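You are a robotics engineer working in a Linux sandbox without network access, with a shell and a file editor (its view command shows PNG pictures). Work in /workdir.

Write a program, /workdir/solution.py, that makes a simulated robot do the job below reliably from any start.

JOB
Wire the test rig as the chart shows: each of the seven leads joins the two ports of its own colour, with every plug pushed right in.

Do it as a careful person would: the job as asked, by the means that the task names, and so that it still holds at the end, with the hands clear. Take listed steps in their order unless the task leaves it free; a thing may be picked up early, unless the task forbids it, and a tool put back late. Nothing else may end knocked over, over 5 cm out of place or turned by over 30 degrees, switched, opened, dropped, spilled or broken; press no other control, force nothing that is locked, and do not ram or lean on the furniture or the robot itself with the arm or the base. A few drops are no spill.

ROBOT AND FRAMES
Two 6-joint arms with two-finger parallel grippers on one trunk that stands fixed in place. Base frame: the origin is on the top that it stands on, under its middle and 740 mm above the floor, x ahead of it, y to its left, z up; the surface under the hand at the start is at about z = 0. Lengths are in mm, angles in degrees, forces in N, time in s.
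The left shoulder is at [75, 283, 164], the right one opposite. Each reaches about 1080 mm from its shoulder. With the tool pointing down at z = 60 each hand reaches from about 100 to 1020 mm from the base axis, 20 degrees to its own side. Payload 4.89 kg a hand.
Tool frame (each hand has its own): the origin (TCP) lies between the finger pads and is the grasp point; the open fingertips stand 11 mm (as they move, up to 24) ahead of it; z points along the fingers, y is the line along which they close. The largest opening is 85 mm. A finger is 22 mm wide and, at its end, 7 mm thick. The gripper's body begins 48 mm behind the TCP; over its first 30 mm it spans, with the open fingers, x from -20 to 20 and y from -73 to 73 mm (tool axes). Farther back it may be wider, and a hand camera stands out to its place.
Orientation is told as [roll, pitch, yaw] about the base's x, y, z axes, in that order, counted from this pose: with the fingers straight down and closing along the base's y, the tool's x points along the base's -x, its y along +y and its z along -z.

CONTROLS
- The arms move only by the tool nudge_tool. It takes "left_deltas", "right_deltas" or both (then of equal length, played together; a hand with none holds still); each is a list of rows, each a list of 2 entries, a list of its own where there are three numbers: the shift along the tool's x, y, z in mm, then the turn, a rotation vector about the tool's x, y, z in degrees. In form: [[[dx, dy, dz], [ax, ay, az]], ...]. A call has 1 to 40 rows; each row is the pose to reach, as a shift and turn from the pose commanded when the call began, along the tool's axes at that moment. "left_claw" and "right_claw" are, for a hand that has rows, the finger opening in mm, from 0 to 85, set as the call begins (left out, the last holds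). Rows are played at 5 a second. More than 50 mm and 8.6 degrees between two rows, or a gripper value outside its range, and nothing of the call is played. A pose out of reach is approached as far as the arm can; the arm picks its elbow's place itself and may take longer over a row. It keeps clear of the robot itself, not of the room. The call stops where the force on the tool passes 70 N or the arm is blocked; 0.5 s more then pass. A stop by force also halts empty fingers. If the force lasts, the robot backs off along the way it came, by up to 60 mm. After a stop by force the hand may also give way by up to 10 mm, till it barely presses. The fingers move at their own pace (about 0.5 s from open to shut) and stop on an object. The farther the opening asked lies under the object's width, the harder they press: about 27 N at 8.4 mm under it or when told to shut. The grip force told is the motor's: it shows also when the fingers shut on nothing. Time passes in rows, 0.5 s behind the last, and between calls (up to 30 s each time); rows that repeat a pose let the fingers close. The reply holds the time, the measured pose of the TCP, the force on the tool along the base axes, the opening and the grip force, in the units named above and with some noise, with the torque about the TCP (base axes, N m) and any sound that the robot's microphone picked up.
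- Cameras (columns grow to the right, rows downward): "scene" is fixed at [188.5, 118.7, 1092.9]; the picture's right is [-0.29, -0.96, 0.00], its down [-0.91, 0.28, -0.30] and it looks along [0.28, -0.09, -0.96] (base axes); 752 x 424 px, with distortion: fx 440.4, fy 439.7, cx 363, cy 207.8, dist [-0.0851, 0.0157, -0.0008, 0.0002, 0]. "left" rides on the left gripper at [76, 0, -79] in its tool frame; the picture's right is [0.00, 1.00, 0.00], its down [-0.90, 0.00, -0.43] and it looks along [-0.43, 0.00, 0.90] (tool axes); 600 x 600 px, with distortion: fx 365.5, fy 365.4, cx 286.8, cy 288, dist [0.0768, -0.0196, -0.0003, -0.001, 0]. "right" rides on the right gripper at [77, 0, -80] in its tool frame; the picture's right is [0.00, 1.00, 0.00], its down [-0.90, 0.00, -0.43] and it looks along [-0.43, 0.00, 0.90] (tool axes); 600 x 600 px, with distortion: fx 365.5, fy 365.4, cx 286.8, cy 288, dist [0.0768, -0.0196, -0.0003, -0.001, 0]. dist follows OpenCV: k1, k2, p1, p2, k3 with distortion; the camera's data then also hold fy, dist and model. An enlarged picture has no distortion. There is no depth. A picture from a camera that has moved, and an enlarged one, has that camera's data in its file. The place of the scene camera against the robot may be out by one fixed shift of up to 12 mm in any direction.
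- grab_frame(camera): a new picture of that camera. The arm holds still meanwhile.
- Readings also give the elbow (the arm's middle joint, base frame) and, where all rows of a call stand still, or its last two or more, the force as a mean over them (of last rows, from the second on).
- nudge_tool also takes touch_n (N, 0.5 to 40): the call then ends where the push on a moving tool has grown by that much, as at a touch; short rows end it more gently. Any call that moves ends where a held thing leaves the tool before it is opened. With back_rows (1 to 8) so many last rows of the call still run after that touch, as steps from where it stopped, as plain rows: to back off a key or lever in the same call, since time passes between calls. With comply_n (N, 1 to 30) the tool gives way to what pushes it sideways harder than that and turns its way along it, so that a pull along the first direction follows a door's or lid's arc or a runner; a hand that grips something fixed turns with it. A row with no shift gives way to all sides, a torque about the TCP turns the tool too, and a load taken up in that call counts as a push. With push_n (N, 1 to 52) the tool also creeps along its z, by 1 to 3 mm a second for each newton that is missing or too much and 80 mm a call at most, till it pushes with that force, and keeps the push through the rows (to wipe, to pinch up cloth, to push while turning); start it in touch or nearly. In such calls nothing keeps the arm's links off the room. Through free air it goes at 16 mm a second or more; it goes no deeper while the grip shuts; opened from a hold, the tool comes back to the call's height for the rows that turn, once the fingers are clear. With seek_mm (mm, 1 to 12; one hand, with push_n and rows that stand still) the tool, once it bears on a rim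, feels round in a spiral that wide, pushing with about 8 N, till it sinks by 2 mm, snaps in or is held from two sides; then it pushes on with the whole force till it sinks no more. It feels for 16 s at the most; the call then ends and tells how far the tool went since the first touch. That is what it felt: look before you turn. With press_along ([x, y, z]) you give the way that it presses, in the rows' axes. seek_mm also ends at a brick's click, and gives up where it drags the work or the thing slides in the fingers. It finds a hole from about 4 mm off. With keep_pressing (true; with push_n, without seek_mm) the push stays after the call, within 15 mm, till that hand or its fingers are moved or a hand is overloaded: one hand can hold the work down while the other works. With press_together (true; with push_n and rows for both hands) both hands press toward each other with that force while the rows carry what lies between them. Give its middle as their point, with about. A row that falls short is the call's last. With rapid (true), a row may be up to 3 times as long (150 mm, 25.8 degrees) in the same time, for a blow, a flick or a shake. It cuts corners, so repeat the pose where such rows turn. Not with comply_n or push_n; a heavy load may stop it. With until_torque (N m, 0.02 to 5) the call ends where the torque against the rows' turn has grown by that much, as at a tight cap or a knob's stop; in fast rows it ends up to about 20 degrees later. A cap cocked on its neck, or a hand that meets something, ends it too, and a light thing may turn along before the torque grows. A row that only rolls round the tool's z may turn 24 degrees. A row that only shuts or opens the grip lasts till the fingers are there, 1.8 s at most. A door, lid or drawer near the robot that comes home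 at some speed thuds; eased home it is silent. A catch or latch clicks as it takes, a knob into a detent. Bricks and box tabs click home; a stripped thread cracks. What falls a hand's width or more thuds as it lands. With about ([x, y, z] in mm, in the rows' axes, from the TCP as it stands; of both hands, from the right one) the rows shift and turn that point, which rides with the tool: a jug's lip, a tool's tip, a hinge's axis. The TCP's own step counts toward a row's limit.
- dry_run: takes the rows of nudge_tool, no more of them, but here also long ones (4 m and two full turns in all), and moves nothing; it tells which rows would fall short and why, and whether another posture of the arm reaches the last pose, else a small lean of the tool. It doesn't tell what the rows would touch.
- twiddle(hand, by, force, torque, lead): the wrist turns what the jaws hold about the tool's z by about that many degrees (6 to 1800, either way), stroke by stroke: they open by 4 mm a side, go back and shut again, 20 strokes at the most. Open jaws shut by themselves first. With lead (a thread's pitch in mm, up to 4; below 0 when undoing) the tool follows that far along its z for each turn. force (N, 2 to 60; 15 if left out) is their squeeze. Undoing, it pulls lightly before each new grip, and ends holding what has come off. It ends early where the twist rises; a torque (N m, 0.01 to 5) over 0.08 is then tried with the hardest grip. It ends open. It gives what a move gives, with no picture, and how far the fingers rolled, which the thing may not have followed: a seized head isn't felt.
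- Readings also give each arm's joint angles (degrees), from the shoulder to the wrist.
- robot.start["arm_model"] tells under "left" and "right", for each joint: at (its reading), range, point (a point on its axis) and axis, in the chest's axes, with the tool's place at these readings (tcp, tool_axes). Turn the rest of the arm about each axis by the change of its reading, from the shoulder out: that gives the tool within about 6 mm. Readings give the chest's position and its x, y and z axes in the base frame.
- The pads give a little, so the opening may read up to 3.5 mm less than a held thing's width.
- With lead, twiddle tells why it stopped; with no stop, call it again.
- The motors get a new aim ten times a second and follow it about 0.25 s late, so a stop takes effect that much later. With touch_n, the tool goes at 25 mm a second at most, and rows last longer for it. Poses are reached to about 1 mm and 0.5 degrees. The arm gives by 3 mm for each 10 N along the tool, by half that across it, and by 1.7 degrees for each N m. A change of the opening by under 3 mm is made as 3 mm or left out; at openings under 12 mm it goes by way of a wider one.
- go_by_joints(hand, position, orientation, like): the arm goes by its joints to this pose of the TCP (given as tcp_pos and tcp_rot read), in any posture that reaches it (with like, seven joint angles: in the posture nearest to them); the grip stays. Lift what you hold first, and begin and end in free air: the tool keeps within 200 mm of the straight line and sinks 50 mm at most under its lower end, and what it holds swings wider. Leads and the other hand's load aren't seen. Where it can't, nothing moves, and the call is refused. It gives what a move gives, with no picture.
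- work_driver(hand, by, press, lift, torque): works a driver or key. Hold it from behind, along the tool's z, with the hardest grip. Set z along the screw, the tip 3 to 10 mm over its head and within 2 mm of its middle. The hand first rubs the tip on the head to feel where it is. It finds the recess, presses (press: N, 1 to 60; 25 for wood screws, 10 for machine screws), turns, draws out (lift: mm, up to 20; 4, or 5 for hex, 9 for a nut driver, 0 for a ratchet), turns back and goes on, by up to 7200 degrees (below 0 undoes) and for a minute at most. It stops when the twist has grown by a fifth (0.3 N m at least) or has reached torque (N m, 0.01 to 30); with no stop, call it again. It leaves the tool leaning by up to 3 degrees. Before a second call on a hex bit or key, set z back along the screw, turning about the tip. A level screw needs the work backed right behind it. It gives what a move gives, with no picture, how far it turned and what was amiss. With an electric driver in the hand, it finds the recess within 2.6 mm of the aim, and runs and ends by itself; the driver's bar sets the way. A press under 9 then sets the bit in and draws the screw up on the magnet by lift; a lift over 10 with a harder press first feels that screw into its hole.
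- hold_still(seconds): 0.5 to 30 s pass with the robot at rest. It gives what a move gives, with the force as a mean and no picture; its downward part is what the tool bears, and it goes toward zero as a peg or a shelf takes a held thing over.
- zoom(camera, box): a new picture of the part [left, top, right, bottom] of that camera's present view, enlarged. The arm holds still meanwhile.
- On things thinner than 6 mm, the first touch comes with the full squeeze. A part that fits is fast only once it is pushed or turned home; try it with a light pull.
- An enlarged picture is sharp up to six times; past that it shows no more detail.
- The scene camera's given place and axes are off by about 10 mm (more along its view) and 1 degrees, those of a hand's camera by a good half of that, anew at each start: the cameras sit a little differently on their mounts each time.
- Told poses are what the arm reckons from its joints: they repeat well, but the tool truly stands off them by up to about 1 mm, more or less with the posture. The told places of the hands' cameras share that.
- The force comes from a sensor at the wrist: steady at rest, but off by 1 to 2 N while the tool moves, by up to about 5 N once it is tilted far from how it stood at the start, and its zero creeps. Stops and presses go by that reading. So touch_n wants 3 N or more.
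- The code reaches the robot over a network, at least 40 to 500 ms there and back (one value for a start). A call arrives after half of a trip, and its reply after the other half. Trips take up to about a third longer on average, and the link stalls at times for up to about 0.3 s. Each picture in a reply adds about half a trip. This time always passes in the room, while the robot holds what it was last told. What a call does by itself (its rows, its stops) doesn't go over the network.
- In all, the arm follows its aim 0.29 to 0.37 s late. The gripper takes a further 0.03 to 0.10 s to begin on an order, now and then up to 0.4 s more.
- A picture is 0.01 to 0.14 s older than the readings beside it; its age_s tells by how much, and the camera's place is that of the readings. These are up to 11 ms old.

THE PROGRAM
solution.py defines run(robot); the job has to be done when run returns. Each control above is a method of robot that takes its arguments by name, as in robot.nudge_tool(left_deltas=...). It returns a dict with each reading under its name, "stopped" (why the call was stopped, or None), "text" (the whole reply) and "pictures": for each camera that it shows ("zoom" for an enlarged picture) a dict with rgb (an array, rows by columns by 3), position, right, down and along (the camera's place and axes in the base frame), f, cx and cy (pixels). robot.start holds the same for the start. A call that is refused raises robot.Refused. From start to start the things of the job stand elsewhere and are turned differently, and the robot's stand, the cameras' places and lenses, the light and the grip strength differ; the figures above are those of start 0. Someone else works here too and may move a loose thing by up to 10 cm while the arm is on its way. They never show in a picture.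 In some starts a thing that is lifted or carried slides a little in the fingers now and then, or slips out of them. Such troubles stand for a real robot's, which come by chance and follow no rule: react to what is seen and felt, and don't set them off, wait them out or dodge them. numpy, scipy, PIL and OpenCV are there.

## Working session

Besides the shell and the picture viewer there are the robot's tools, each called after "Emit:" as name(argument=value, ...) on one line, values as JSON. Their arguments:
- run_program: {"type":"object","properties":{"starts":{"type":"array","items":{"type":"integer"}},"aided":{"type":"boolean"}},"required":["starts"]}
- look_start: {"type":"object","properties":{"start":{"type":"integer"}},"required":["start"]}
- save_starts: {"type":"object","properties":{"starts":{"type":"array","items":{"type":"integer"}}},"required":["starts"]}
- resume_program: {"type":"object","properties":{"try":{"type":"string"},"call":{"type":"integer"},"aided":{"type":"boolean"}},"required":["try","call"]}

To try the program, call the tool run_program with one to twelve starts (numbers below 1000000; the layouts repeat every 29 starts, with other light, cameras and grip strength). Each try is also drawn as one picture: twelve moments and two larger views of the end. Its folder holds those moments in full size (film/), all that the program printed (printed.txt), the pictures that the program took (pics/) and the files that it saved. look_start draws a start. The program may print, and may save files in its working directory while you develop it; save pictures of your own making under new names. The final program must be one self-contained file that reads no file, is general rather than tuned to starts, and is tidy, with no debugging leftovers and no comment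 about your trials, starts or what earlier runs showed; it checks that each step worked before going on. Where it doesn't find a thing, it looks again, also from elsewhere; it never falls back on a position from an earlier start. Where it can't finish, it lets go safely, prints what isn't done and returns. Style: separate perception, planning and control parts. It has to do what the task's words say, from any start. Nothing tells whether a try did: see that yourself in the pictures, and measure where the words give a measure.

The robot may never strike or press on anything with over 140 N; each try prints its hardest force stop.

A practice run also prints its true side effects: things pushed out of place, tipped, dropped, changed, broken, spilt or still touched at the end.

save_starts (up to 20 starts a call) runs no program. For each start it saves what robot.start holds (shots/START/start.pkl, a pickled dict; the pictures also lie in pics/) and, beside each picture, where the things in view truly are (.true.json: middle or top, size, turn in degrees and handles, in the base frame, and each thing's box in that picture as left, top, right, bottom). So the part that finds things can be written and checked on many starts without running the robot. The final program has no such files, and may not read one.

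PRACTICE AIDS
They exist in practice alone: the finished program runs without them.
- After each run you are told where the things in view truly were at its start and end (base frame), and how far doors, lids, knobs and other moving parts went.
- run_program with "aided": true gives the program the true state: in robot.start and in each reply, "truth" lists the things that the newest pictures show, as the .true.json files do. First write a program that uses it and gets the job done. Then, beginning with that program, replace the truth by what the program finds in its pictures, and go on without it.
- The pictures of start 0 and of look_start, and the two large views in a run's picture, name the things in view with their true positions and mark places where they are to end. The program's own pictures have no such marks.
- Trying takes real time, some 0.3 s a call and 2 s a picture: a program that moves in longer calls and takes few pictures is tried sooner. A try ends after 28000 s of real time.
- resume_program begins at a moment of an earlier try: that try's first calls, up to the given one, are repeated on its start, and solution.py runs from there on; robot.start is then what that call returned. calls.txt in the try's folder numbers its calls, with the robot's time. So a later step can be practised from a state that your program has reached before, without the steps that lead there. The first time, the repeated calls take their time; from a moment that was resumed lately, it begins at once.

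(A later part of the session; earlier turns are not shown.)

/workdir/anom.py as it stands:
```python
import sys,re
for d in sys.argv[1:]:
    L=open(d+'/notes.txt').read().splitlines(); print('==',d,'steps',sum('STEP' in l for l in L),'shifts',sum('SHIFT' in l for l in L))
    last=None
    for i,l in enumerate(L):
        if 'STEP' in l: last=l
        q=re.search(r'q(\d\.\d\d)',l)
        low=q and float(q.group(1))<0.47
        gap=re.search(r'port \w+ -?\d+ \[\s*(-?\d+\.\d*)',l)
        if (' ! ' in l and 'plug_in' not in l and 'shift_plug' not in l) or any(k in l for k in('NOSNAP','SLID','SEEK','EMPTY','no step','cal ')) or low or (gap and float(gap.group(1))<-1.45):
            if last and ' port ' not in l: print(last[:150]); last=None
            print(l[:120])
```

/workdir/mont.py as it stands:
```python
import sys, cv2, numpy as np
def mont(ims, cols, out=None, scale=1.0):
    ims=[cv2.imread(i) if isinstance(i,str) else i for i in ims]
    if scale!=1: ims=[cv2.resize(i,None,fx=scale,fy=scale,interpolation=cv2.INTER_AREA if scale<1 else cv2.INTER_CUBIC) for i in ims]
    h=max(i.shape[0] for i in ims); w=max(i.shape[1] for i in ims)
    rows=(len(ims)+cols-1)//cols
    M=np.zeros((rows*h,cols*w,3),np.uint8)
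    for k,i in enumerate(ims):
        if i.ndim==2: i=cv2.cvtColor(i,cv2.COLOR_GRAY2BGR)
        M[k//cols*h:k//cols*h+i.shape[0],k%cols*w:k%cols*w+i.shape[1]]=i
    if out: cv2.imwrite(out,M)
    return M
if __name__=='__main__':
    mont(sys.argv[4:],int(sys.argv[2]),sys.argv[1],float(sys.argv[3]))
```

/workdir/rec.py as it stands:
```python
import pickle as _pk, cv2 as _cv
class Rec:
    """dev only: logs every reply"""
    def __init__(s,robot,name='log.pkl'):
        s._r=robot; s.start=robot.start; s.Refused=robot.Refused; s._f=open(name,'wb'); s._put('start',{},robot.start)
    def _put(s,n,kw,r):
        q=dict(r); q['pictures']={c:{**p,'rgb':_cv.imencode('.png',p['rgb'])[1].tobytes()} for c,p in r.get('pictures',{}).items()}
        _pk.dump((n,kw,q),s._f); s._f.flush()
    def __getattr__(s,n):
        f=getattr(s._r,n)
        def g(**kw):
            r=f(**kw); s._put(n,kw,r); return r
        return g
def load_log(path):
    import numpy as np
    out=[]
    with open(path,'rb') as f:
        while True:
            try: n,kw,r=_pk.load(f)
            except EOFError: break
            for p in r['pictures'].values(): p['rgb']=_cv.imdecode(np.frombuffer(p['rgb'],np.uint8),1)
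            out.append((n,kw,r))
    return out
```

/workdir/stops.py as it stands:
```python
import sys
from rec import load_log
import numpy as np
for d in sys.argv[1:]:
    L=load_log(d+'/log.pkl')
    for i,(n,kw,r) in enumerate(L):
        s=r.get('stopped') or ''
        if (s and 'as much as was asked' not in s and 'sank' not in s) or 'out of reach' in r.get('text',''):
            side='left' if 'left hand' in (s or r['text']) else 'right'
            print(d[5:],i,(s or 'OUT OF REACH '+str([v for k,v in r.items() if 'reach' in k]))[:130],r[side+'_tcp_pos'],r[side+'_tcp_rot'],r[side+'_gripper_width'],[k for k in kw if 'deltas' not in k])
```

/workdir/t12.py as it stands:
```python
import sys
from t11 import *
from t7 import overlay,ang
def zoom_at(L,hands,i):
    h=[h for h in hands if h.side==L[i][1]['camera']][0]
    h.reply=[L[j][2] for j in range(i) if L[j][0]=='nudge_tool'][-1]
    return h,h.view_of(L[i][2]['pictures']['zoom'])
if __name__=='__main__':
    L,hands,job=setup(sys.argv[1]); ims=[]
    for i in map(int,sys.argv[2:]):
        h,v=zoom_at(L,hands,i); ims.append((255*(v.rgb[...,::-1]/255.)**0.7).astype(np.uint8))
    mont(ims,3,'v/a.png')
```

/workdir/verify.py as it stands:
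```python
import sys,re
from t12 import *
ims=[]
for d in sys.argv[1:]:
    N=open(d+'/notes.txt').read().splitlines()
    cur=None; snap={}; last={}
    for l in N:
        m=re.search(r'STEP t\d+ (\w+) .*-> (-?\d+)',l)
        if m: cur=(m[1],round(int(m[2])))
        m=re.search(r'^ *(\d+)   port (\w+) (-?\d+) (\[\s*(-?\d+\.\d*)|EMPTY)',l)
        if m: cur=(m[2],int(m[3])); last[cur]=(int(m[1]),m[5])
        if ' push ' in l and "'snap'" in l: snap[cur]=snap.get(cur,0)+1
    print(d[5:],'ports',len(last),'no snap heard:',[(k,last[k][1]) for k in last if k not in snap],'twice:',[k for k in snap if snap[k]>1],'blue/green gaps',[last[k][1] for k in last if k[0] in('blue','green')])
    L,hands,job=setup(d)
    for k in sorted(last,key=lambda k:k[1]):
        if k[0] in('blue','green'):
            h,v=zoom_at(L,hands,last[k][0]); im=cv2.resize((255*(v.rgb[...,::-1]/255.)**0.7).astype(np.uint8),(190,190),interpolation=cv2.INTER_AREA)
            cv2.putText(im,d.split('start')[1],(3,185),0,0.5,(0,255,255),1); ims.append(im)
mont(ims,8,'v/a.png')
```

Emit:
run_program(starts=[20,21,22,25,28,31,36,39,47,52,53,55])

```text
start 20: the program ran to its end; ended at 817 s after 547 calls; force stops 0; side effects: none; picture: runs/028_start20/film.png
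truly, at the start (base frame, mm): purple rig lead middle [311.0, 466.0, 2.0]; purple rig plug middle [429.0, 436.0, 5.0], turned -120.0 degrees; purple rig plug middle [396.0, 379.0, 5.0], turned -120.0 degrees; black rig lead middle [336.0, 227.0, 4.0]; black rig plug middle [437.0, 303.0, 5.0], turned -65.0 degrees; black rig plug middle [451.0, 241.0, 5.0], turned -66.0 degrees; yellow rig lead middle [345.0, 163.0, 3.0]; yellow rig plug middle [460.0, 195.0, 6.0], turned -90.0 degrees; yellow rig plug middle [465.0, 132.0, 6.0], turned -90.0 degrees; white rig lead middle [232.0, 165.0, 4.0]; white rig plug middle [348.0, 148.0, 6.0], turned -109.0 degrees; white rig plug middle [335.0, 97.0, 6.0], turned -114.0 degrees; red rig lead middle [304.0, -12.0, 3.0]; red rig plug middle [405.0, 55.0, 6.0], turned -72.0 degrees; red rig plug middle [426.0, -7.0, 6.0], turned -72.0 degrees; blue rig lead middle [282.0, -204.0, 3.0]
truly, at the end (base frame, mm): purple rig lead middle [390.0, 332.0, 25.0]; purple rig plug middle [496.0, 435.0, 42.0], turned -90.0 degrees; purple rig plug middle [495.0, 223.0, 42.0], turned -93.0 degrees; black rig lead middle [382.0, 300.0, 21.0]; black rig plug middle [496.0, 348.0, 41.0], turned -90.0 degrees; black rig plug middle [496.0, 264.0, 42.0], turned -90.0 degrees; yellow rig lead middle [384.0, 104.0, 22.0]; yellow rig plug middle [496.0, 180.0, 42.0], turned -89.0 degrees; yellow rig plug middle [496.0, 28.0, 42.0], turned -90.0 degrees; white rig lead middle [384.0, 65.0, 23.0]; white rig plug middle [496.0, 140.0, 42.0], turned -89.0 degrees; white rig plug middle [496.0, -12.0, 42.0], turned -90.0 degrees; red rig lead middle [385.0, 22.0, 21.0]; red rig plug middle [496.0, 100.0, 42.0], turned -90.0 degrees; red rig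 plug middle [495.0, -52.0, 42.0], turned -90.0 degrees; blue rig lead middle [390.0, -176.0, 23.0]
All seven leads are plugged in.

start 21: the program ran to its end; ended at 806 s after 554 calls; force stops 1, the hardest at 87 N; side effects: none; picture: runs/028_start21/film.png
truly, at the start (base frame, mm): purple rig lead middle [266.0, 377.0, 2.0]; purple rig plug middle [382.0, 412.0, 5.0], turned -90.0 degrees; purple rig plug middle [383.0, 346.0, 5.0], turned -90.0 degrees; black rig lead middle [324.0, 286.0, 3.0]; black rig plug middle [443.0, 311.0, 5.0], turned -94.0 degrees; black rig plug middle [439.0, 246.0, 5.0], turned -94.0 degrees; yellow rig lead middle [298.0, 253.0, 4.0]; yellow rig plug middle [418.0, 277.0, 6.0], turned -95.0 degrees; yellow rig plug middle [412.0, 211.0, 6.0], turned -95.0 degrees; white rig lead middle [284.0, 137.0, 3.0]; white rig plug middle [405.0, 146.0, 6.0], turned -101.0 degrees; white rig plug middle [392.0, 82.0, 6.0], turned -101.0 degrees; red rig lead middle [331.0, -58.0, 3.0]; red rig plug middle [443.0, -10.0, 6.0], turned -83.0 degrees; red rig plug middle [451.0, -76.0, 6.0], turned -83.0 degrees; blue rig lead middle [323.0, -255.0, 3.0]
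truly, at the end (base frame, mm): purple rig lead middle [391.0, 329.0, 25.0]; purple rig plug middle [496.0, 435.0, 42.0], turned -88.0 degrees; purple rig plug middle [496.0, 222.0, 42.0], turned -91.0 degrees; black rig lead middle [382.0, 299.0, 21.0]; black rig plug middle [496.0, 348.0, 42.0], turned -89.0 degrees; black rig plug middle [496.0, 264.0, 42.0], turned -90.0 degrees; yellow rig lead middle [406.0, 87.0, 30.0]; yellow rig plug middle [496.0, 179.0, 42.0], turned -88.0 degrees; yellow rig plug middle [495.0, 28.0, 42.0], turned -91.0 degrees; white rig lead middle [389.0, 46.0, 20.0]; white rig plug middle [495.0, 140.0, 42.0], turned -89.0 degrees; white rig plug middle [496.0, -12.0, 42.0], turned -90.0 degrees; red rig lead middle [385.0, 21.0, 22.0]; red rig plug middle [496.0, 100.0, 42.0], turned -90.0 degrees; red rig plug middle [496.0, -52.0, 42.0], turned -91.0 degrees; blue rig lead middle [382.0, -178.0, 21.0]
All seven leads are plugged in.

start 22: the program ran to its end; ended at 993 s after 653 calls; force stops 0; side effects: none; picture: runs/028_start22/film.png
truly, at the start (base frame, mm): purple rig lead middle [257.0, 254.0, 3.0]; purple rig plug middle [377.0, 253.0, 5.0], turned -107.0 degrees; purple rig plug middle [362.0, 188.0, 5.0], turned -107.0 degrees; black rig lead middle [339.0, 261.0, 3.0]; black rig plug middle [461.0, 262.0, 5.0], turned -105.0 degrees; black rig plug middle [443.0, 198.0, 5.0], turned -105.0 degrees; yellow rig lead middle [340.0, 62.0, 3.0]; yellow rig plug middle [449.0, 115.0, 6.0], turned -80.0 degrees; yellow rig plug middle [461.0, 50.0, 6.0], turned -80.0 degrees; white rig lead middle [327.0, -31.0, 3.0]; white rig plug middle [446.0, -6.0, 6.0], turned -94.0 degrees; white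 rig plug middle [442.0, -72.0, 6.0], turned -94.0 degrees; red rig lead middle [342.0, -119.0, 3.0]; red rig plug middle [464.0, -107.0, 6.0], turned -100.0 degrees; red rig plug middle [452.0, -172.0, 6.0], turned -100.0 degrees; blue rig lead middle [191.0, -223.0, 3.0]
truly, at the end (base frame, mm): purple rig lead middle [391.0, 232.0, 23.0]; purple rig plug middle [496.0, 335.0, 42.0], turned -90.0 degrees; purple rig plug middle [495.0, 123.0, 43.0], turned -93.0 degrees; black rig lead middle [381.0, 204.0, 22.0]; black rig plug middle [496.0, 248.0, 42.0], turned -90.0 degrees; black rig plug middle [496.0, 164.0, 42.0], turned -90.0 degrees; yellow rig lead middle [384.0, 2.0, 23.0]; yellow rig plug middle [495.0, 80.0, 42.0], turned -89.0 degrees; yellow rig plug middle [496.0, -72.0, 42.0], turned -90.0 degrees; white rig lead middle [388.0, -48.0, 20.0]; white rig plug middle [496.0, 40.0, 42.0], turned -89.0 degrees; white rig plug middle [495.0, -112.0, 42.0], turned -90.0 degrees; red rig lead middle [384.0, -78.0, 23.0]; red rig plug middle [496.0, 0.0, 42.0], turned -90.0 degrees; red rig plug middle [496.0, -152.0, 42.0], turned -91.0 degrees; blue rig lead middle [382.0, -291.0, 21.0]
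setback: stopped in row 9 (left hand): the held thing left the tool; the commanded pose is now the measured one
All seven leads are plugged in.

start 25: the program ran to its end; ended at 955 s after 590 calls; force stops 0; side effects: none; picture: runs/028_start25/film.png
truly, at the start (base frame, mm): purple rig lead middle [271.0, 282.0, 2.0]; purple rig plug middle [374.0, 347.0, 5.0], turned -74.0 degrees; purple rig plug middle [392.0, 283.0, 5.0], turned -74.0 degrees; black rig lead middle [375.0, 128.0, 2.0]; black rig plug middle [457.0, 104.0, 5.0], turned -84.0 degrees; black rig plug middle [463.0, 39.0, 5.0], turned -84.0 degrees; yellow rig lead middle [277.0, 35.0, 3.0]; yellow rig plug middle [380.0, 100.0, 6.0], turned -74.0 degrees; yellow rig plug middle [399.0, 37.0, 6.0], turned -74.0 degrees; white rig lead middle [332.0, -43.0, 3.0]; white rig plug middle [452.0, -22.0, 6.0], turned -96.0 degrees; white rig plug middle [445.0, -88.0, 6.0], turned -96.0 degrees; red rig lead middle [313.0, -143.0, 3.0]; red rig plug middle [434.0, -129.0, 6.0], turned -99.0 degrees; red rig plug middle [424.0, -194.0, 6.0], turned -99.0 degrees; blue rig lead middle [224.0, -318.0, 3.0]
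truly, at the end (base frame, mm): purple rig lead middle [411.0, 256.0, 23.0]; purple rig plug middle [496.0, 335.0, 42.0], turned -90.0 degrees; purple rig plug middle [496.0, 123.0, 42.0], turned -91.0 degrees; black rig lead middle [406.0, 227.0, 23.0]; black rig plug middle [496.0, 248.0, 42.0], turned -90.0 degrees; black rig plug middle [495.0, 164.0, 42.0], turned -89.0 degrees; yellow rig lead middle [385.0, 12.0, 20.0]; yellow rig plug middle [496.0, 80.0, 42.0], turned -90.0 degrees; yellow rig plug middle [496.0, -72.0, 42.0], turned -91.0 degrees; white rig lead middle [386.0, -24.0, 21.0]; white rig plug middle [496.0, 40.0, 42.0], turned -90.0 degrees; white rig plug middle [496.0, -111.0, 42.0], turned -92.0 degrees; red rig lead middle [385.0, -77.0, 22.0]; red rig plug middle [496.0, 0.0, 42.0], turned -91.0 degrees; red rig plug middle [496.0, -152.0, 42.0], turned -90.0 degrees; blue rig lead middle [382.0, -278.0, 21.0]
setback: a finger landed on something
All seven leads are plugged in.

start 28: the program ran to its end; ended at 897 s after 545 calls; force stops 0; side effects: none; picture: runs/028_start28/film.png
truly, at the start (base frame, mm): purple rig lead middle [252.0, 304.0, 2.0]; purple rig plug middle [348.0, 379.0, 5.0], turned -67.0 degrees; purple rig plug middle [372.0, 318.0, 5.0], turned -71.0 degrees; black rig lead middle [222.0, 205.0, 3.0]; black rig plug middle [341.0, 230.0, 5.0], turned -89.0 degrees; black rig plug middle [338.0, 167.0, 5.0], turned -94.0 degrees; yellow rig lead middle [294.0, 109.0, 3.0]; yellow rig plug middle [406.0, 157.0, 6.0], turned -83.0 degrees; yellow rig plug middle [415.0, 92.0, 6.0], turned -82.0 degrees; white rig lead middle [211.0, 124.0, 4.0]; white rig plug middle [332.0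, 115.0, 6.0], turned -109.0 degrees; white rig plug middle [311.0, 51.0, 6.0], turned -112.0 degrees; red rig lead middle [218.0, -88.0, 3.0]; red rig plug middle [340.0, -98.0, 6.0], turned -110.0 degrees; red rig plug middle [317.0, -160.0, 6.0], turned -110.0 degrees; blue rig lead middle [297.0, -262.0, 3.0]
truly, at the end (base frame, mm): purple rig lead middle [341.0, 277.0, 25.0]; purple rig plug middle [445.0, 385.0, 42.0], turned -90.0 degrees; purple rig plug middle [446.0, 172.0, 42.0], turned -90.0 degrees; black rig lead middle [332.0, 256.0, 20.0]; black rig plug middle [446.0, 298.0, 41.0], turned -90.0 degrees; black rig plug middle [446.0, 214.0, 42.0], turned -90.0 degrees; yellow rig lead middle [336.0, 43.0, 21.0]; yellow rig plug middle [446.0, 130.0, 42.0], turned -89.0 degrees; yellow rig plug middle [446.0, -22.0, 42.0], turned -90.0 degrees; white rig lead middle [335.0, 25.0, 24.0]; white rig plug middle [445.0, 90.0, 42.0], turned -90.0 degrees; white rig plug middle [446.0, -62.0, 42.0], turned -90.0 degrees; red rig lead middle [333.0, -27.0, 22.0]; red rig plug middle [445.0, 50.0, 42.0], turned -89.0 degrees; red rig plug middle [446.0, -102.0, 42.0], turned -90.0 degrees; blue rig lead middle [332.0, -229.0, 21.0]
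setback: the pin doesn't find the hole
All seven leads are plugged in.

start 31: the program ran to its end; ended at 739 s after 509 calls; force stops 0; side effects: none; picture: runs/028_start31/film.png
truly, at the start (base frame, mm): purple rig lead middle [299.0, 476.0, 2.0]; purple rig plug middle [416.0, 508.0, 5.0], turned -91.0 degrees; purple rig plug middle [416.0, 442.0, 5.0], turned -91.0 degrees; black rig lead middle [277.0, 291.0, 3.0]; black rig plug middle [394.0, 322.0, 5.0], turned -90.0 degrees; black rig plug middle [394.0, 256.0, 5.0], turned -96.0 degrees; yellow rig lead middle [260.0, 131.0, 3.0]; yellow rig plug middle [378.0, 161.0, 6.0], turned -92.0 degrees; yellow rig plug middle [376.0, 95.0, 6.0], turned -92.0 degrees; white rig lead middle [167.0, 212.0, 3.0]; white rig plug middle [279.0, 203.0, 6.0], turned -109.0 degrees; white rig plug middle [280.0, 155.0, 6.0], turned -114.0 degrees; red rig lead middle [171.0, 6.0, 3.0]; red rig plug middle [287.0, 39.0, 6.0], turned -89.0 degrees; red rig plug middle [289.0, -26.0, 6.0], turned -94.0 degrees; blue rig lead middle [249.0, -82.0, 3.0]
truly, at the end (base frame, mm): purple rig lead middle [341.0, 378.0, 26.0]; purple rig plug middle [446.0, 485.0, 42.0], turned -90.0 degrees; purple rig plug middle [446.0, 272.0, 42.0], turned -90.0 degrees; black rig lead middle [331.0, 356.0, 21.0]; black rig plug middle [445.0, 398.0, 42.0], turned -90.0 degrees; black rig plug middle [446.0, 314.0, 42.0], turned -90.0 degrees; yellow rig lead middle [334.0, 153.0, 20.0]; yellow rig plug middle [446.0, 230.0, 42.0], turned -90.0 degrees; yellow rig plug middle [445.0, 78.0, 42.0], turned -91.0 degrees; white rig lead middle [333.0, 115.0, 24.0]; white rig plug middle [445.0, 190.0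, 42.0], turned -90.0 degrees; white rig plug middle [446.0, 38.0, 42.0], turned -90.0 degrees; red rig lead middle [334.0, 74.0, 22.0]; red rig plug middle [446.0, 150.0, 42.0], turned -89.0 degrees; red rig plug middle [446.0, -2.0, 42.0], turned -90.0 degrees; blue rig lead middle [332.0, -131.0, 21.0]
All seven leads are plugged in.

start 36: the program ran to its end; ended at 902 s after 586 calls; force stops 0; side effects: none; picture: runs/028_start36/film.png
truly, at the start (base frame, mm): purple rig lead middle [251.0, 429.0, 2.0]; purple rig plug middle [367.0, 393.0, 5.0], turned -123.0 degrees; purple rig plug middle [331.0, 338.0, 5.0], turned -123.0 degrees; black rig lead middle [322.0, 294.0, 6.0]; black rig plug middle [430.0, 342.0, 5.0], turned -80.0 degrees; black rig plug middle [442.0, 277.0, 5.0], turned -80.0 degrees; yellow rig lead middle [329.0, 212.0, 3.0]; yellow rig plug middle [450.0, 231.0, 6.0], turned -97.0 degrees; yellow rig plug middle [442.0, 166.0, 6.0], turned -97.0 degrees; white rig lead middle [329.0, 113.0, 3.0]; white rig plug middle [449.0, 134.0, 6.0], turned -96.0 degrees; white rig plug middle [442.0, 69.0, 6.0], turned -95.0 degrees; red rig lead middle [249.0, 80.0, 4.0]; red rig plug middle [365.0, 111.0, 6.0], turned -89.0 degrees; red rig plug middle [367.0, 46.0, 6.0], turned -93.0 degrees; blue rig lead middle [221.0, -151.0, 3.0]
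truly, at the end (base frame, mm): purple rig lead middle [392.0, 379.0, 21.0]; purple rig plug middle [496.0, 485.0, 42.0], turned -89.0 degrees; purple rig plug middle [496.0, 272.0, 42.0], turned -90.0 degrees; black rig lead middle [389.0, 365.0, 20.0]; black rig plug middle [496.0, 398.0, 42.0], turned -90.0 degrees; black rig plug middle [496.0, 314.0, 42.0], turned -90.0 degrees; yellow rig lead middle [385.0, 158.0, 22.0]; yellow rig plug middle [496.0, 230.0, 42.0], turned -90.0 degrees; yellow rig plug middle [496.0, 78.0, 42.0], turned -90.0 degrees; white rig lead middle [383.0, 114.0, 22.0]; white rig plug middle [495.0, 190.0, 42.0], turned -90.0 degrees; white rig plug middle [495.0, 38.0, 42.0], turned -91.0 degrees; red rig lead middle [384.0, 71.0, 22.0]; red rig plug middle [496.0, 149.0, 42.0], turned -88.0 degrees; red rig plug middle [496.0, -2.0, 42.0], turned -90.0 degrees; blue rig lead middle [382.0, -128.0, 21.0]
setback: a finger landed on something
All seven leads are plugged in.

start 39: the program ran to its end; ended at 1018 s after 521 calls; force stops 0; side effects: none; picture: runs/028_start39/film.png
truly, at the start (base frame, mm): purple rig lead middle [225.0, 245.0, 3.0]; purple rig plug middle [329.0, 306.0, 5.0], turned -78.0 degrees; purple rig plug middle [346.0, 248.0, 5.0], turned -76.0 degrees; black rig lead middle [336.0, 256.0, 3.0]; black rig plug middle [453.0, 290.0, 5.0], turned -90.0 degrees; black rig plug middle [453.0, 224.0, 5.0], turned -90.0 degrees; yellow rig lead middle [348.0, 126.0, 3.0]; yellow rig plug middle [468.0, 146.0, 6.0], turned -97.0 degrees; yellow rig plug middle [461.0, 81.0, 6.0], turned -95.0 degrees; white rig lead middle [255.0, 125.0, 4.0]; white rig plug middle [384.0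, 98.0, 6.0], turned -109.0 degrees; white rig plug middle [338.0, 58.0, 6.0], turned -107.0 degrees; red rig lead middle [273.0, -11.0, 3.0]; red rig plug middle [395.0, -7.0, 6.0], turned -104.0 degrees; red rig plug middle [379.0, -71.0, 6.0], turned -104.0 degrees; blue rig lead middle [356.0, -250.0, 3.0]
truly, at the end (base frame, mm): purple rig lead middle [391.0, 280.0, 25.0]; purple rig plug middle [496.0, 385.0, 42.0], turned -90.0 degrees; purple rig plug middle [496.0, 172.0, 42.0], turned -91.0 degrees; black rig lead middle [382.0, 249.0, 21.0]; black rig plug middle [496.0, 298.0, 42.0], turned -89.0 degrees; black rig plug middle [496.0, 214.0, 42.0], turned -90.0 degrees; yellow rig lead middle [384.0, 54.0, 22.0]; yellow rig plug middle [496.0, 130.0, 42.0], turned -90.0 degrees; yellow rig plug middle [495.0, -22.0, 42.0], turned -90.0 degrees; white rig lead middle [384.0, 13.0, 24.0]; white rig plug middle [496.0, 90.0, 42.0], turned -90.0 degrees; white rig plug middle [495.0, -62.0, 42.0], turned -90.0 degrees; red rig lead middle [384.0, -27.0, 21.0]; red rig plug middle [495.0, 50.0, 42.0], turned -89.0 degrees; red rig plug middle [496.0, -102.0, 42.0], turned -90.0 degrees; blue rig lead middle [381.0, -236.0, 22.0]
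All seven leads are plugged in.

start 47: the program ran to its end; ended at 750 s after 511 calls; force stops 0; side effects: none; picture: runs/028_start47/film.png
truly, at the start (base frame, mm): purple rig lead middle [242.0, 521.0, 2.0]; purple rig plug middle [363.0, 508.0, 5.0], turned -112.0 degrees; purple rig plug middle [338.0, 447.0, 5.0], turned -112.0 degrees; black rig lead middle [241.0, 308.0, 3.0]; black rig plug middle [354.0, 352.0, 5.0], turned -85.0 degrees; black rig plug middle [360.0, 286.0, 5.0], turned -85.0 degrees; yellow rig lead middle [244.0, 216.0, 3.0]; yellow rig plug middle [360.0, 253.0, 6.0], turned -88.0 degrees; yellow rig plug middle [362.0, 187.0, 6.0], turned -88.0 degrees; white rig lead middle [260.0, 111.0, 3.0]; white rig plug middle [380.0, 136.0, 6.0], turned -94.0 degrees; white rig plug middle [375.0, 70.0, 6.0], turned -94.0 degrees; red rig lead middle [240.0, 28.0, 3.0]; red rig plug middle [362.0, 23.0, 6.0], turned -108.0 degrees; red rig plug middle [342.0, -40.0, 6.0], turned -108.0 degrees; blue rig lead middle [258.0, -110.0, 3.0]
truly, at the end (base frame, mm): purple rig lead middle [341.0, 380.0, 25.0]; purple rig plug middle [446.0, 485.0, 42.0], turned -90.0 degrees; purple rig plug middle [446.0, 272.0, 42.0], turned -90.0 degrees; black rig lead middle [332.0, 349.0, 21.0]; black rig plug middle [446.0, 398.0, 42.0], turned -90.0 degrees; black rig plug middle [446.0, 314.0, 42.0], turned -90.0 degrees; yellow rig lead middle [334.0, 158.0, 21.0]; yellow rig plug middle [445.0, 230.0, 42.0], turned -90.0 degrees; yellow rig plug middle [445.0, 79.0, 42.0], turned -91.0 degrees; white rig lead middle [335.0, 117.0, 22.0]; white rig plug middle [446.0, 190.0, 42.0], turned -90.0 degrees; white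 rig plug middle [446.0, 38.0, 42.0], turned -90.0 degrees; red rig lead middle [334.0, 73.0, 22.0]; red rig plug middle [446.0, 150.0, 42.0], turned -90.0 degrees; red rig plug middle [446.0, -2.0, 42.0], turned -90.0 degrees; blue rig lead middle [332.0, -134.0, 21.0]
All seven leads are plugged in.

start 52: the program ran to its end; ended at 1098 s after 564 calls; force stops 0; side effects: none; picture: runs/028_start52/film.png
truly, at the start (base frame, mm): purple rig lead middle [282.0, 357.0, 2.0]; purple rig plug middle [402.0, 380.0, 5.0], turned -95.0 degrees; purple rig plug middle [396.0, 314.0, 5.0], turned -95.0 degrees; black rig lead middle [324.0, 137.0, 3.0]; black rig plug middle [447.0, 170.0, 5.0], turned -89.0 degrees; black rig plug middle [434.0, 103.0, 5.0], turned -87.0 degrees; yellow rig lead middle [278.0, 82.0, 4.0]; yellow rig plug middle [387.0, 137.0, 6.0], turned -78.0 degrees; yellow rig plug middle [400.0, 73.0, 6.0], turned -80.0 degrees; white rig lead middle [311.0, -60.0, 3.0]; white rig plug middle [399.0, 25.0, 6.0], turned -62.0 degrees; white rig plug middle [430.0, -33.0, 6.0], turned -62.0 degrees; red rig lead middle [341.0, -153.0, 3.0]; red rig plug middle [442.0, -85.0, 6.0], turned -72.0 degrees; red rig plug middle [463.0, -147.0, 6.0], turned -72.0 degrees; blue rig lead middle [344.0, -218.0, 6.0]
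truly, at the end (base frame, mm): purple rig lead middle [392.0, 280.0, 23.0]; purple rig plug middle [496.0, 385.0, 42.0], turned -90.0 degrees; purple rig plug middle [496.0, 172.0, 42.0], turned -91.0 degrees; black rig lead middle [400.0, 215.0, 24.0]; black rig plug middle [495.0, 298.0, 42.0], turned -90.0 degrees; black rig plug middle [496.0, 214.0, 42.0], turned -90.0 degrees; yellow rig lead middle [390.0, 78.0, 22.0]; yellow rig plug middle [496.0, 130.0, 42.0], turned -91.0 degrees; yellow rig plug middle [496.0, -22.0, 42.0], turned -91.0 degrees; white rig lead middle [384.0, 13.0, 21.0]; white rig plug middle [496.0, 90.0, 42.0], turned -89.0 degrees; white rig plug middle [495.0, -62.0, 42.0], turned -91.0 degrees; red rig lead middle [384.0, -24.0, 23.0]; red rig plug middle [496.0, 50.0, 42.0], turned -90.0 degrees; red rig plug middle [496.0, -102.0, 42.0], turned -90.0 degrees; blue rig lead middle [382.0, -236.0, 21.0]
All seven leads are plugged in.

start 53: the program ran to its end; ended at 991 s after 570 calls; force stops 0; side effects: none; picture: runs/028_start53/film.png
truly, at the start (base frame, mm): purple rig lead middle [237.0, 237.0, 2.0]; purple rig plug middle [357.0, 255.0, 5.0], turned -97.0 degrees; purple rig plug middle [349.0, 190.0, 5.0], turned -97.0 degrees; black rig lead middle [342.0, 256.0, 3.0]; black rig plug middle [458.0, 293.0, 5.0], turned -89.0 degrees; black rig plug middle [459.0, 227.0, 5.0], turned -89.0 degrees; yellow rig lead middle [333.0, 47.0, 3.0]; yellow rig plug middle [441.0, 105.0, 6.0], turned -80.0 degrees; yellow rig plug middle [455.0, 40.0, 6.0], turned -78.0 degrees; white rig lead middle [248.0, 21.0, 4.0]; white rig plug middle [358.0, 30.0, 6.0], turned -105.0 degrees; white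 rig plug middle [371.0, 1.0, 6.0], turned -86.0 degrees; red rig lead middle [226.0, -136.0, 3.0]; red rig plug middle [347.0, -120.0, 6.0], turned -98.0 degrees; red rig plug middle [338.0, -185.0, 6.0], turned -98.0 degrees; blue rig lead middle [295.0, -283.0, 4.0]
truly, at the end (base frame, mm): purple rig lead middle [390.0, 230.0, 23.0]; purple rig plug middle [496.0, 335.0, 41.0], turned -89.0 degrees; purple rig plug middle [495.0, 123.0, 41.0], turned -92.0 degrees; black rig lead middle [381.0, 201.0, 22.0]; black rig plug middle [496.0, 248.0, 42.0], turned -89.0 degrees; black rig plug middle [496.0, 164.0, 42.0], turned -90.0 degrees; yellow rig lead middle [413.0, 1.0, 38.0]; yellow rig plug middle [496.0, 80.0, 42.0], turned -90.0 degrees; yellow rig plug middle [496.0, -72.0, 42.0], turned -89.0 degrees; white rig lead middle [387.0, -22.0, 24.0]; white rig plug middle [495.0, 40.0, 42.0], turned -89.0 degrees; white rig plug middle [496.0, -111.0, 42.0], turned -91.0 degrees; red rig lead middle [384.0, -76.0, 21.0]; red rig plug middle [496.0, 0.0, 42.0], turned -90.0 degrees; red rig plug middle [495.0, -152.0, 42.0], turned -90.0 degrees; blue rig lead middle [382.0, -281.0, 21.0]
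All seven leads are plugged in.

start 55: the program ran to its end; ended at 770 s after 505 calls; force stops 0; side effects: none; picture: runs/028_start55/film.png
truly, at the start (base frame, mm): purple rig lead middle [264.0, 362.0, 2.0]; purple rig plug middle [385.0, 355.0, 5.0], turned -109.0 degrees; purple rig plug middle [364.0, 293.0, 5.0], turned -109.0 degrees; black rig lead middle [347.0, 242.0, 3.0]; black rig plug middle [467.0, 261.0, 5.0], turned -97.0 degrees; black rig plug middle [460.0, 196.0, 5.0], turned -97.0 degrees; yellow rig lead middle [273.0, 130.0, 4.0]; yellow rig plug middle [388.0, 158.0, 6.0], turned -94.0 degrees; yellow rig plug middle [393.0, 107.0, 6.0], turned -87.0 degrees; white rig lead middle [330.0, 112.0, 3.0]; white rig plug middle [458.0, 120.0, 6.0], turned -103.0 degrees; white rig plug middle [431.0, 55.0, 6.0], turned -96.0 degrees; red rig lead middle [330.0, -45.0, 3.0]; red rig plug middle [442.0, 5.0, 6.0], turned -82.0 degrees; red rig plug middle [451.0, -60.0, 6.0], turned -82.0 degrees; blue rig lead middle [268.0, -156.0, 3.0]
truly, at the end (base frame, mm): purple rig lead middle [391.0, 280.0, 25.0]; purple rig plug middle [496.0, 385.0, 42.0], turned -89.0 degrees; purple rig plug middle [496.0, 172.0, 42.0], turned -91.0 degrees; black rig lead middle [382.0, 249.0, 21.0]; black rig plug middle [496.0, 298.0, 42.0], turned -90.0 degrees; black rig plug middle [496.0, 214.0, 42.0], turned -90.0 degrees; yellow rig lead middle [384.0, 52.0, 21.0]; yellow rig plug middle [495.0, 130.0, 42.0], turned -90.0 degrees; yellow rig plug middle [496.0, -22.0, 42.0], turned -90.0 degrees; white rig lead middle [384.0, 16.0, 23.0]; white rig plug middle [496.0, 90.0, 42.0], turned -90.0 degrees; white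 rig plug middle [495.0, -62.0, 42.0], turned -90.0 degrees; red rig lead middle [384.0, -27.0, 21.0]; red rig plug middle [496.0, 50.0, 42.0], turned -90.0 degrees; red rig plug middle [495.0, -102.0, 42.0], turned -90.0 degrees; blue rig lead middle [385.0, -214.0, 22.0]
All seven leads are plugged in.
```

```bash
cd /workdir; python3 stops.py runs/028_start* | cut -c1-250; python3 verify.py runs/028_start*; python3 anom.py runs/028_start* | grep -v ' cal ' | grep -v 'SEEK.*it sank' | cut -c1-130 | awk '/STEP/{s=$0;next}{if(s&&!/==/)print s; s=""; print}'
```

```text
028_start21 1 stopped in row 4 (left hand): the force on the tool passed its limit at 87 N (the readings are from after the stop); the commanded [656.6, 334.6, 292.4] [-5.1, 2.8, 4.9] 85.1 ['left_claw', 'right_claw']
028_start22 247 stopped in row 9 (left hand): the held thing left the tool; the commanded pose is now the measured one [440.1, 114.0, 84.8] [-0.1, -12.0, 10.3] 0.0 ['touch_n']
028_start31 17 OUT OF REACH ["row 3 (row 3: the arm would meet the robot's body; short by 16.0 mm and 7.0 degrees)"] [365.8, 354.8, 175.3] [0.7, -35.1, -13.1] 85.1 ['left_claw', 'right_claw']
028_start31 20 OUT OF REACH ["row 1 (row 1: the arm would meet the robot's body; short by 13.0 mm and 7.0 degrees)"] [365.5, 354.9, 175.3] [0.7, -35.1, -13.0] 85.1 ['left_claw', 'right_claw']
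028_start47 17 OUT OF REACH ["row 2 (row 2: the arm would meet the robot's body; short by 3.0 mm and 1.0 degrees)"] [365.3, 355.2, 177.4] [0.7, -35.6, -11.9] 85.3 ['left_claw', 'right_claw']
028_start47 20 OUT OF REACH ["row 1 (row 1: the arm would meet the robot's body; short by 13.0 mm and 7.0 degrees)"] [365.0, 355.4, 177.3] [0.7, -35.6, -11.8] 85.3 ['left_claw', 'right_claw']
028_start20 ports 14 no snap heard: [] twice: [] blue/green gaps ['0.5', '0.8', '-0.', '0.']
028_start21 ports 14 no snap heard: [] twice: [] blue/green gaps ['-1.1', '0.5', '1.', '-1.2']
028_start22 ports 14 no snap heard: [] twice: [] blue/green gaps ['-0.9', '1.2', '0.2', '0.2']
028_start25 ports 14 no snap heard: [] twice: [] blue/green gaps ['0.', '0.2', '-0.2', '-1.3']
028_start28 ports 14 no snap heard: [] twice: [] blue/green gaps ['-0.3', '0.4', '0.3', '0.1']
028_start31 ports 14 no snap heard: [] twice: [] blue/green gaps ['0.6', '0.7', '0.1', '-0.1']
028_start36 ports 14 no snap heard: [] twice: [] blue/green gaps ['-0.1', '1.5', '0.6', '-1.']
028_start39 ports 14 no snap heard: [] twice: [] blue/green gaps ['0.3', '0.6', '0.4', '-1.1']
028_start47 ports 14 no snap heard: [] twice: [] blue/green gaps ['-1.2', '1.', '1.8', '-0.1']
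028_start52 ports 14 no snap heard: [] twice: [] blue/green gaps ['-0.1', '1.3', '1.3', '0.1']
028_start53 ports 14 no snap heard: [] twice: [] blue/green gaps ['0.2', '0.9', '0.4', '-0.1']
028_start55 ports 14 no snap heard: [] twice: [] blue/green gaps ['-0.5', '-0.3', '0.2', '-0.9']
== runs/028_start20 steps 15 shifts 1
 348 STEP t493 purple [406.8 370.5] yaw -27 sc 0.94 -> 222 tilt 12 open 26 cost 0.5 sb 19 entry [0. 0.]
 367   SEEK [-13.4 -13.7   2.4] None
== runs/028_start21 steps 15 shifts 1
 145 STEP t169 green [ 429.8 -352.1] yaw 17 sc 0.89 -> -338 tilt 12 open 19 cost 0.5 sb 19 entry [0. 0.]
 167   push [20, 23, 24, 19] over 4.1 [] NOSNAP
 169   port green -338 [-2.4  0.   0.2] [-0.2  0.3] q0.61
 469 STEP t677 purple [406.4 326.8] yaw -38 sc 0.88 -> 223 tilt 12 open 26 cost 2.4 sb 22 entry [5.  6.3]
 483   again 0.46 [ 1.7 -0.3 -0. ] [ 2.9 -0.1] 0.53 SLID
== runs/028_start22 steps 19 shifts 4
 436 STEP t642 red [ 479.7 -107.9] yaw -12 sc 0.91 -> 0 tilt 12 open 21 cost 2.3 sb 19 entry [ -2.5 -11.7]
 460   push [18, 23, 25, 25, 25] over 5.0 [] NOSNAP
 462   port red 0 [-4.7  0.1  0.3] [ 2.6 -0. ] q0.68
 568 STEP t846 purple [371.3 176.7] yaw -52 sc 0.91 -> 122 tilt 12 open 26 cost 6.2 sb 28 entry [9.4 7.4]
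 582   again 0.5 [-0.3 -0.2  3.7] [10.7 -0.8] 0.57 SLID
== runs/028_start25 steps 17 shifts 2
 276 STEP t433 red [ 437.4 -196.3] yaw -10 sc 0.84 -> -152 tilt 12 open 21 cost 0.5 sb 19 entry [0. 0.]
 299   push [20, 25, 26, 28, 28] over 4.1 [] NOSNAP
 301   port red -152 [-3.3 -0.3 -0.4] [ 3.8 -0.5] q0.64
 433 STEP t693 red [ 469.5 -123.8] yaw -14 sc 0.87 -> 0 tilt 12 open 21 cost 2.0 sb 19 entry [-2.  -7.7]
 441  ! grip a finger landed on something
== runs/028_start28 steps 15 shifts 0
 323 STEP t504 purple [360.6 385.1] yaw 23 sc 0.94 -> 385 tilt 4 open 26 cost 2.5 sb 19 entry [0. 0.]
 343  ! start_in the pin doesn't find the hole
 495 STEP t805 purple [361.1 390.2] yaw 52 sc 0.94 -> 385 tilt 12 open 26 cost 12.6 sb 19 entry [0. 0.]
 500   find [-0.2 -0.1 -0.2] [-1.9  0.1] q0.42
== runs/028_start31 steps 14 shifts 0
== runs/028_start36 steps 17 shifts 2
 377 STEP t565 yellow [462.1 158.4] yaw -7 sc 0.84 -> 77 tilt 12 open 15 cost 6.6 sb 19 entry [ 1.5 11.9]
 384  ! grip a finger landed on something
== runs/028_start39 steps 14 shifts 0
 351 STEP t676 purple [343.9 320.6] yaw 50 sc 0.93 -> 386 tilt 12 open 26 cost 1.3 sb 19 entry [-3.1  2.6]
 356   find [ 0.6 -0.9  0.7] [-1.6 -0.8] q0.41
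== runs/028_start47 steps 14 shifts 0
== runs/028_start52 steps 16 shifts 2
 316 STEP t599 white [452.4 -43.3] yaw -22 sc 0.78 -> -61 tilt 12 open 21 cost 0.5 sb 19 entry [0. 0.]
 330   again 0.55 [-0.4  0.6  0.5] [ 2.3 -0.5] 0.66 SLID
== runs/028_start53 steps 16 shifts 2
 356 STEP t603 red [ 350.5 -187.1] yaw -8 sc 0.86 -> -152 tilt 12 open 21 cost 0.5 sb 19 entry [0. 0.]
 371   again 0.59 [ 0.1 -0.  -0.6] [2.4 0.1] 0.67 SLID
== runs/028_start55 steps 14 shifts 0
```

```bash
cd /workdir && python3 - <<'E'
from rec import load_log
import pickle,glob,numpy as np
L=load_log('runs/028_start21/log.pkl')
for i in range(0,6):
    n,kw,r=L[i]; print(i,n,{k:v for k,v in r.items() if any(s in k for s in('tcp','joint','elbow','stopped','force')) and 'left' in k or k=='stopped'})
print(L[1][1])
print(L[1][2]['text'][:1500])
E
ls runs/028_start21/film | head -3; ls shots | wc -l
```

```text
0 start {'stopped': None, 'left_tcp_pos': [671.4, 357.3, 291.9], 'left_tcp_rot': [0.0, 0.0, 0.1], 'left_contact_force': [0.0, 0.0, 0.0], 'left_finger_force': 0.1, 'left_joint angles': [-6.7, 15.0, 0.0, 80.9, 95.9, 90.0, -6.7], 'left_elbow': [170.0, 425.8, 575.1]}
1 nudge_tool {'stopped': 'stopped in row 4 (left hand): the force on the tool passed its limit at 87 N (the readings are from after the stop); the commanded pose is now the measured one', 'left_tcp_pos': [656.6, 334.6, 292.4], 'left_tcp_rot': [-5.1, 2.8, 4.9], 'left_contact_force': [1.0, 2.0, -1.2], 'left_finger_force': 0.1, 'left_joint angles': [-6.8, 14.3, 0.0, 81.2, 92.5, 85.0, -1.8], 'left_elbow': [165.0, 424.9, 575.9], "left joints allow a turn about the tool's z of": [170.0, -170.0], 'stopped in row 4 (left hand)': 'the force on the tool passed its limit at 87 N (the readings are from after the stop); the commanded pose is now the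 measured one'}
2 nudge_tool {'stopped': None, 'left_tcp_pos': [350.5, 293.4, 225.5], 'left_tcp_rot': [1.3, -15.5, -1.2], 'left_contact_force': [1.4, -0.6, 0.2], 'left_finger_force': 0.1, 'left_joint angles': [-0.9, -37.5, 0.0, 137.7, 115.8, 90.7, -2.0], 'left_elbow': [-198.9, 409.0, 501.1], "left joints allow a turn about the tool's z of": [170.0, -170.0]}
3 grab_frame {'stopped': None}
4 grab_frame {'stopped': None}
5 nudge_tool {'stopped': None, 'left_tcp_pos': [439.1, 292.5, 205.0], 'left_tcp_rot': [0.0, -10.0, 0.2], 'left_contact_force': [0.4, -0.3, -0.5], 'left_finger_force': 0.0, 'left_joint angles': [-1.1, -17.7, 0.0, 129.1, 121.5, 89.8, -0.8], 'left_elbow': [-69.0, 410.9, 569.0], "left joints allow a turn about the tool's z of": [170.0, -170.0]}
{'left_deltas': [[[13.374793663006724, -23.74335942309381, 0.0], [0.0, 0.0, 0.03333333333333335]], [[26.749587326013334, -47.48671884618768, 0.0], [0.0, 0.0, 0.06666666666666668]], [[40.124380989020054, -71.23007826928149, 0.0], [0.0, 0.0, 0.10000000000000003]], [[40.124380989020054, -71.23007826928149, 0.0], [0.0, 0.0, 0.10000000000000003]]], 'left_claw': 85.0, 'right_deltas': [[[10.0, -28.400000000000006, 0.0], [0.0, 0.0, 0.0]], [[20.0, -56.79999999999998, 0.0], [0.0, 0.0, 0.0]], [[30.0, -85.20000000000002, 0.0], [0.0, 0.0, 0.0]], [[40.0, -113.6, 0.0], [0.0, 0.0, 0.0]]], 'right_claw': 85.0}
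time_s: 1.4
left_tcp_pos: [656.6, 334.6, 292.4]
left_tcp_rot: [-5.1, 2.8, 4.9]
left_contact_force: [1.0, 2.0, -1.2]
left_moment: [-0.15, 0.15, 0.12]
left_gripper_width: 85.1
left_finger_force: 0.1
left_joint angles: [-6.8, 14.3, 0.0, 81.2, 92.5, 85.0, -1.8]
left_elbow: [165.0, 424.9, 575.9]
right_tcp_pos: [515.9, -223.7, 387.5]
right_tcp_rot: [0.2, 0.0, 0.0]
right_contact_force: [-0.6, 0.5, -0.5]
right_moment: [-0.07, -0.1, -0.02]
right_gripper_width: 85.1
right_finger_force: 0.0
right_joint angles: [7.6, -1.6, 0.0, 85.7, 84.1, 89.8, 7.5]
right_elbow: [47.0, -415.2, 588.9]
left joints allow a turn about the tool's z of: [170.0, -170.0]
right joints allow a turn about the tool's z of: [160.0, -180.0]
chest position: [-0.1, -0.2, 164.0]
chest axes: [[1.0, -0.0008, 0.0], [0.0008, 1.0, 0.0], [0.0, 0.0, 1.0]]
stops so far: 1, the hardest at 87 N
stopped in row 4 (left hand): the force on the tool passed its limit at 87 N (the readings are from after the stop); the commanded pose is now the measured one
00_0s.png
01_33s.png
02_57s.png
32
```

Emit:
look_start(start=21)

```text
time_s: 0.0
left_tcp_pos: [671.4, 357.3, 291.9]
left_tcp_rot: [0.0, 0.0, 0.1]
left_contact_force: [0.0, 0.0, 0.0]
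left_moment: [0.0, 0.0, 0.0]
left_gripper_width: 85.1
left_finger_force: 0.1
left_joint angles: [-6.7, 15.0, 0.0, 80.9, 95.9, 90.0, -6.7]
left_elbow: [170.0, 425.8, 575.1]
right_tcp_pos: [533.9, -172.4, 387.5]
right_tcp_rot: [0.0, 0.0, 0.0]
right_contact_force: [0.0, 0.0, 0.0]
right_moment: [0.0, 0.0, 0.0]
right_gripper_width: 85.1
right_finger_force: 0.1
right_joint angles: [13.1, 3.7, 0.0, 80.2, 83.9, 90.0, 13.0]
right_elbow: [84.8, -407.0, 588.1]
chest position: [0.1, 0.1, 164.0]
chest axes: [[1.0, 0.0, 0.0], [0.0, 1.0, 0.0], [0.0, 0.0, 1.0]]
pictures: runs/029_start21/pics/000_scene.png, runs/029_start21/pics/000_right.png, runs/029_start21/pics/000_left.png
```

```bash
cd /workdir && python3 - <<'E'
import cv2,pickle,glob,numpy as np
from mont import mont
ims=[cv2.resize(cv2.imread('runs/029_start21/pics/000_scene.png'),None,fx=1.4,fy=1.4),cv2.imread('runs/029_start21/pics/000_left.png')]
h=max(i.shape[0] for i in ims)
cv2.imwrite('v/a.png',np.hstack([np.pad(i,((0,h-i.shape[0]),(0,0),(0,0))) for i in ims]))
from rec import load_log
rows=[]
for f in sorted(glob.glob('shots/*/start.pkl')):
    s=pickle.load(open(f,'rb')); rows.append((int(f.split('/')[1]),s['left_tcp_pos'],s['right_tcp_pos'],s['left_tcp_rot']))
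for r in sorted(rows): print(r)
E
cat rigs.py
```

```text
(0, [551.5, 337.3, 379.5], [525.9, -195.4, 347.8], [0.0, 0.0, 0.0])
(1, [518.4, 372.4, 380.6], [561.3, -0.9, 308.5], [0.0, 0.0, 0.1])
(2, [543.7, 421.5, 344.2], [558.2, -54.4, 327.3], [0.0, 0.0, 0.0])
(3, [583.4, 435.1, 288.3], [543.1, -142.3, 332.7], [-0.1, 0.0, -0.1])
(4, [502.0, 250.3, 376.1], [529.3, -185.9, 329.8], [0.0, 0.0, 0.0])
(5, [566.0, 185.0, 319.4], [561.9, -354.1, 347.4], [-0.1, 0.2, 0.2])
(6, [479.2, 291.8, 334.2], [589.5, -194.2, 303.1], [0.0, 0.0, 0.0])
(7, [513.8, 344.0, 313.1], [467.7, -79.8, 339.5], [-0.2, -0.1, 0.0])
(8, [539.8, 153.9, 327.6], [554.6, -245.5, 328.1], [0.0, -0.1, 0.0])
(9, [504.5, 472.0, 307.8], [465.8, -93.3, 370.7], [0.0, 0.0, 0.0])
(10, [547.5, 235.6, 372.0], [574.9, -174.6, 348.8], [0.0, 0.0, 0.0])
(11, [596.9, 452.3, 358.2], [536.7, -163.9, 316.3], [0.0, 0.1, 0.0])
(12, [527.6, 191.5, 310.9], [579.1, -350.4, 304.4], [0.0, -0.1, 0.1])
(13, [534.6, 408.3, 340.9], [558.1, -58.9, 296.2], [0.0, 0.0, 0.2])
(14, [489.4, 274.3, 393.4], [520.2, -210.7, 319.8], [0.0, 0.0, 0.0])
(15, [502.1, 250.3, 317.5], [564.4, -239.5, 324.5], [0.0, 0.1, 0.0])
(16, [554.4, 314.3, 393.4], [467.7, -83.0, 350.8], [0.0, 0.0, 0.0])
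(17, [503.4, 247.3, 333.1], [525.8, -197.3, 361.1], [0.0, 0.0, 0.0])
(18, [533.0, 428.3, 314.8], [557.1, -70.3, 315.8], [0.0, 0.0, 0.0])
(19, [522.2, 433.6, 294.6], [471.5, -56.0, 388.2], [0.0, 0.1, -0.1])
(20, [544.5, 414.4, 384.9], [538.0, -156.9, 340.9], [0.0, 0.0, 0.0])
(21, [671.4, 357.3, 291.9], [533.9, -172.4, 387.5], [0.0, 0.0, 0.1])
(22, [527.7, 191.1, 317.7], [499.3, -255.6, 326.4], [0.1, 0.0, -0.1])
(23, [528.6, 289.1, 378.1], [500.9, -252.6, 288.4], [0.0, -0.1, 0.0])
(24, [610.0, 275.1, 334.6], [491.8, -268.7, 360.7], [0.0, 0.0, 0.0])
(25, [454.2, 137.0, 392.8], [530.3, -308.8, 341.4], [0.0, 0.1, 0.0])
(26, [582.6, 288.1, 355.8], [602.1, -212.9, 343.3], [0.0, 0.0, 0.0])
(27, [529.3, 186.5, 351.9], [560.5, -227.8, 389.5], [0.0, 0.0, 0.0])
(28, [559.3, 198.4, 343.6], [551.7, -261.0, 362.1], [0.0, 0.0, 0.0])
(29, [498.0, 257.2, 384.6], [563.7, -227.4, 353.9], [0.1, 0.1, 0.0])
(30, [532.8, 386.1, 394.1], [467.3, -84.6, 378.1], [0.0, 0.0, 0.0])
(31, [500.7, 357.7, 372.9], [546.5, -128.9, 347.7], [0.0, -0.1, 0.0])
from core import *
import pickle
def top(i):
    s=pickle.load(open(f'shots/{i}/start.pkl','rb')); v=View(s['pictures']['scene'],np.zeros(6))
    g=plane_grid([350,-450,80],AHEAD,LEFT,np.arange(0,480,2.),np.arange(0,1000,2.))
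    im,ins=v.sample(g); im=np.log(im.mean(2)+10); im=im-cv2.GaussianBlur(im,(0,0),15)
    return np.clip(im,-.5,.5)
t=top(0)[70:170,130:360]
for i in range(29):
    m=cv2.matchTemplate(top(i),t,cv2.TM_CCOEFF_NORMED); r,c=np.unravel_index(m.argmax(),m.shape)
    print(i,'face',510+2*(r-70),'off',2*(c-130),'%.2f'%m.max(),end=' | ' if i%3!=2 else '\n')
```

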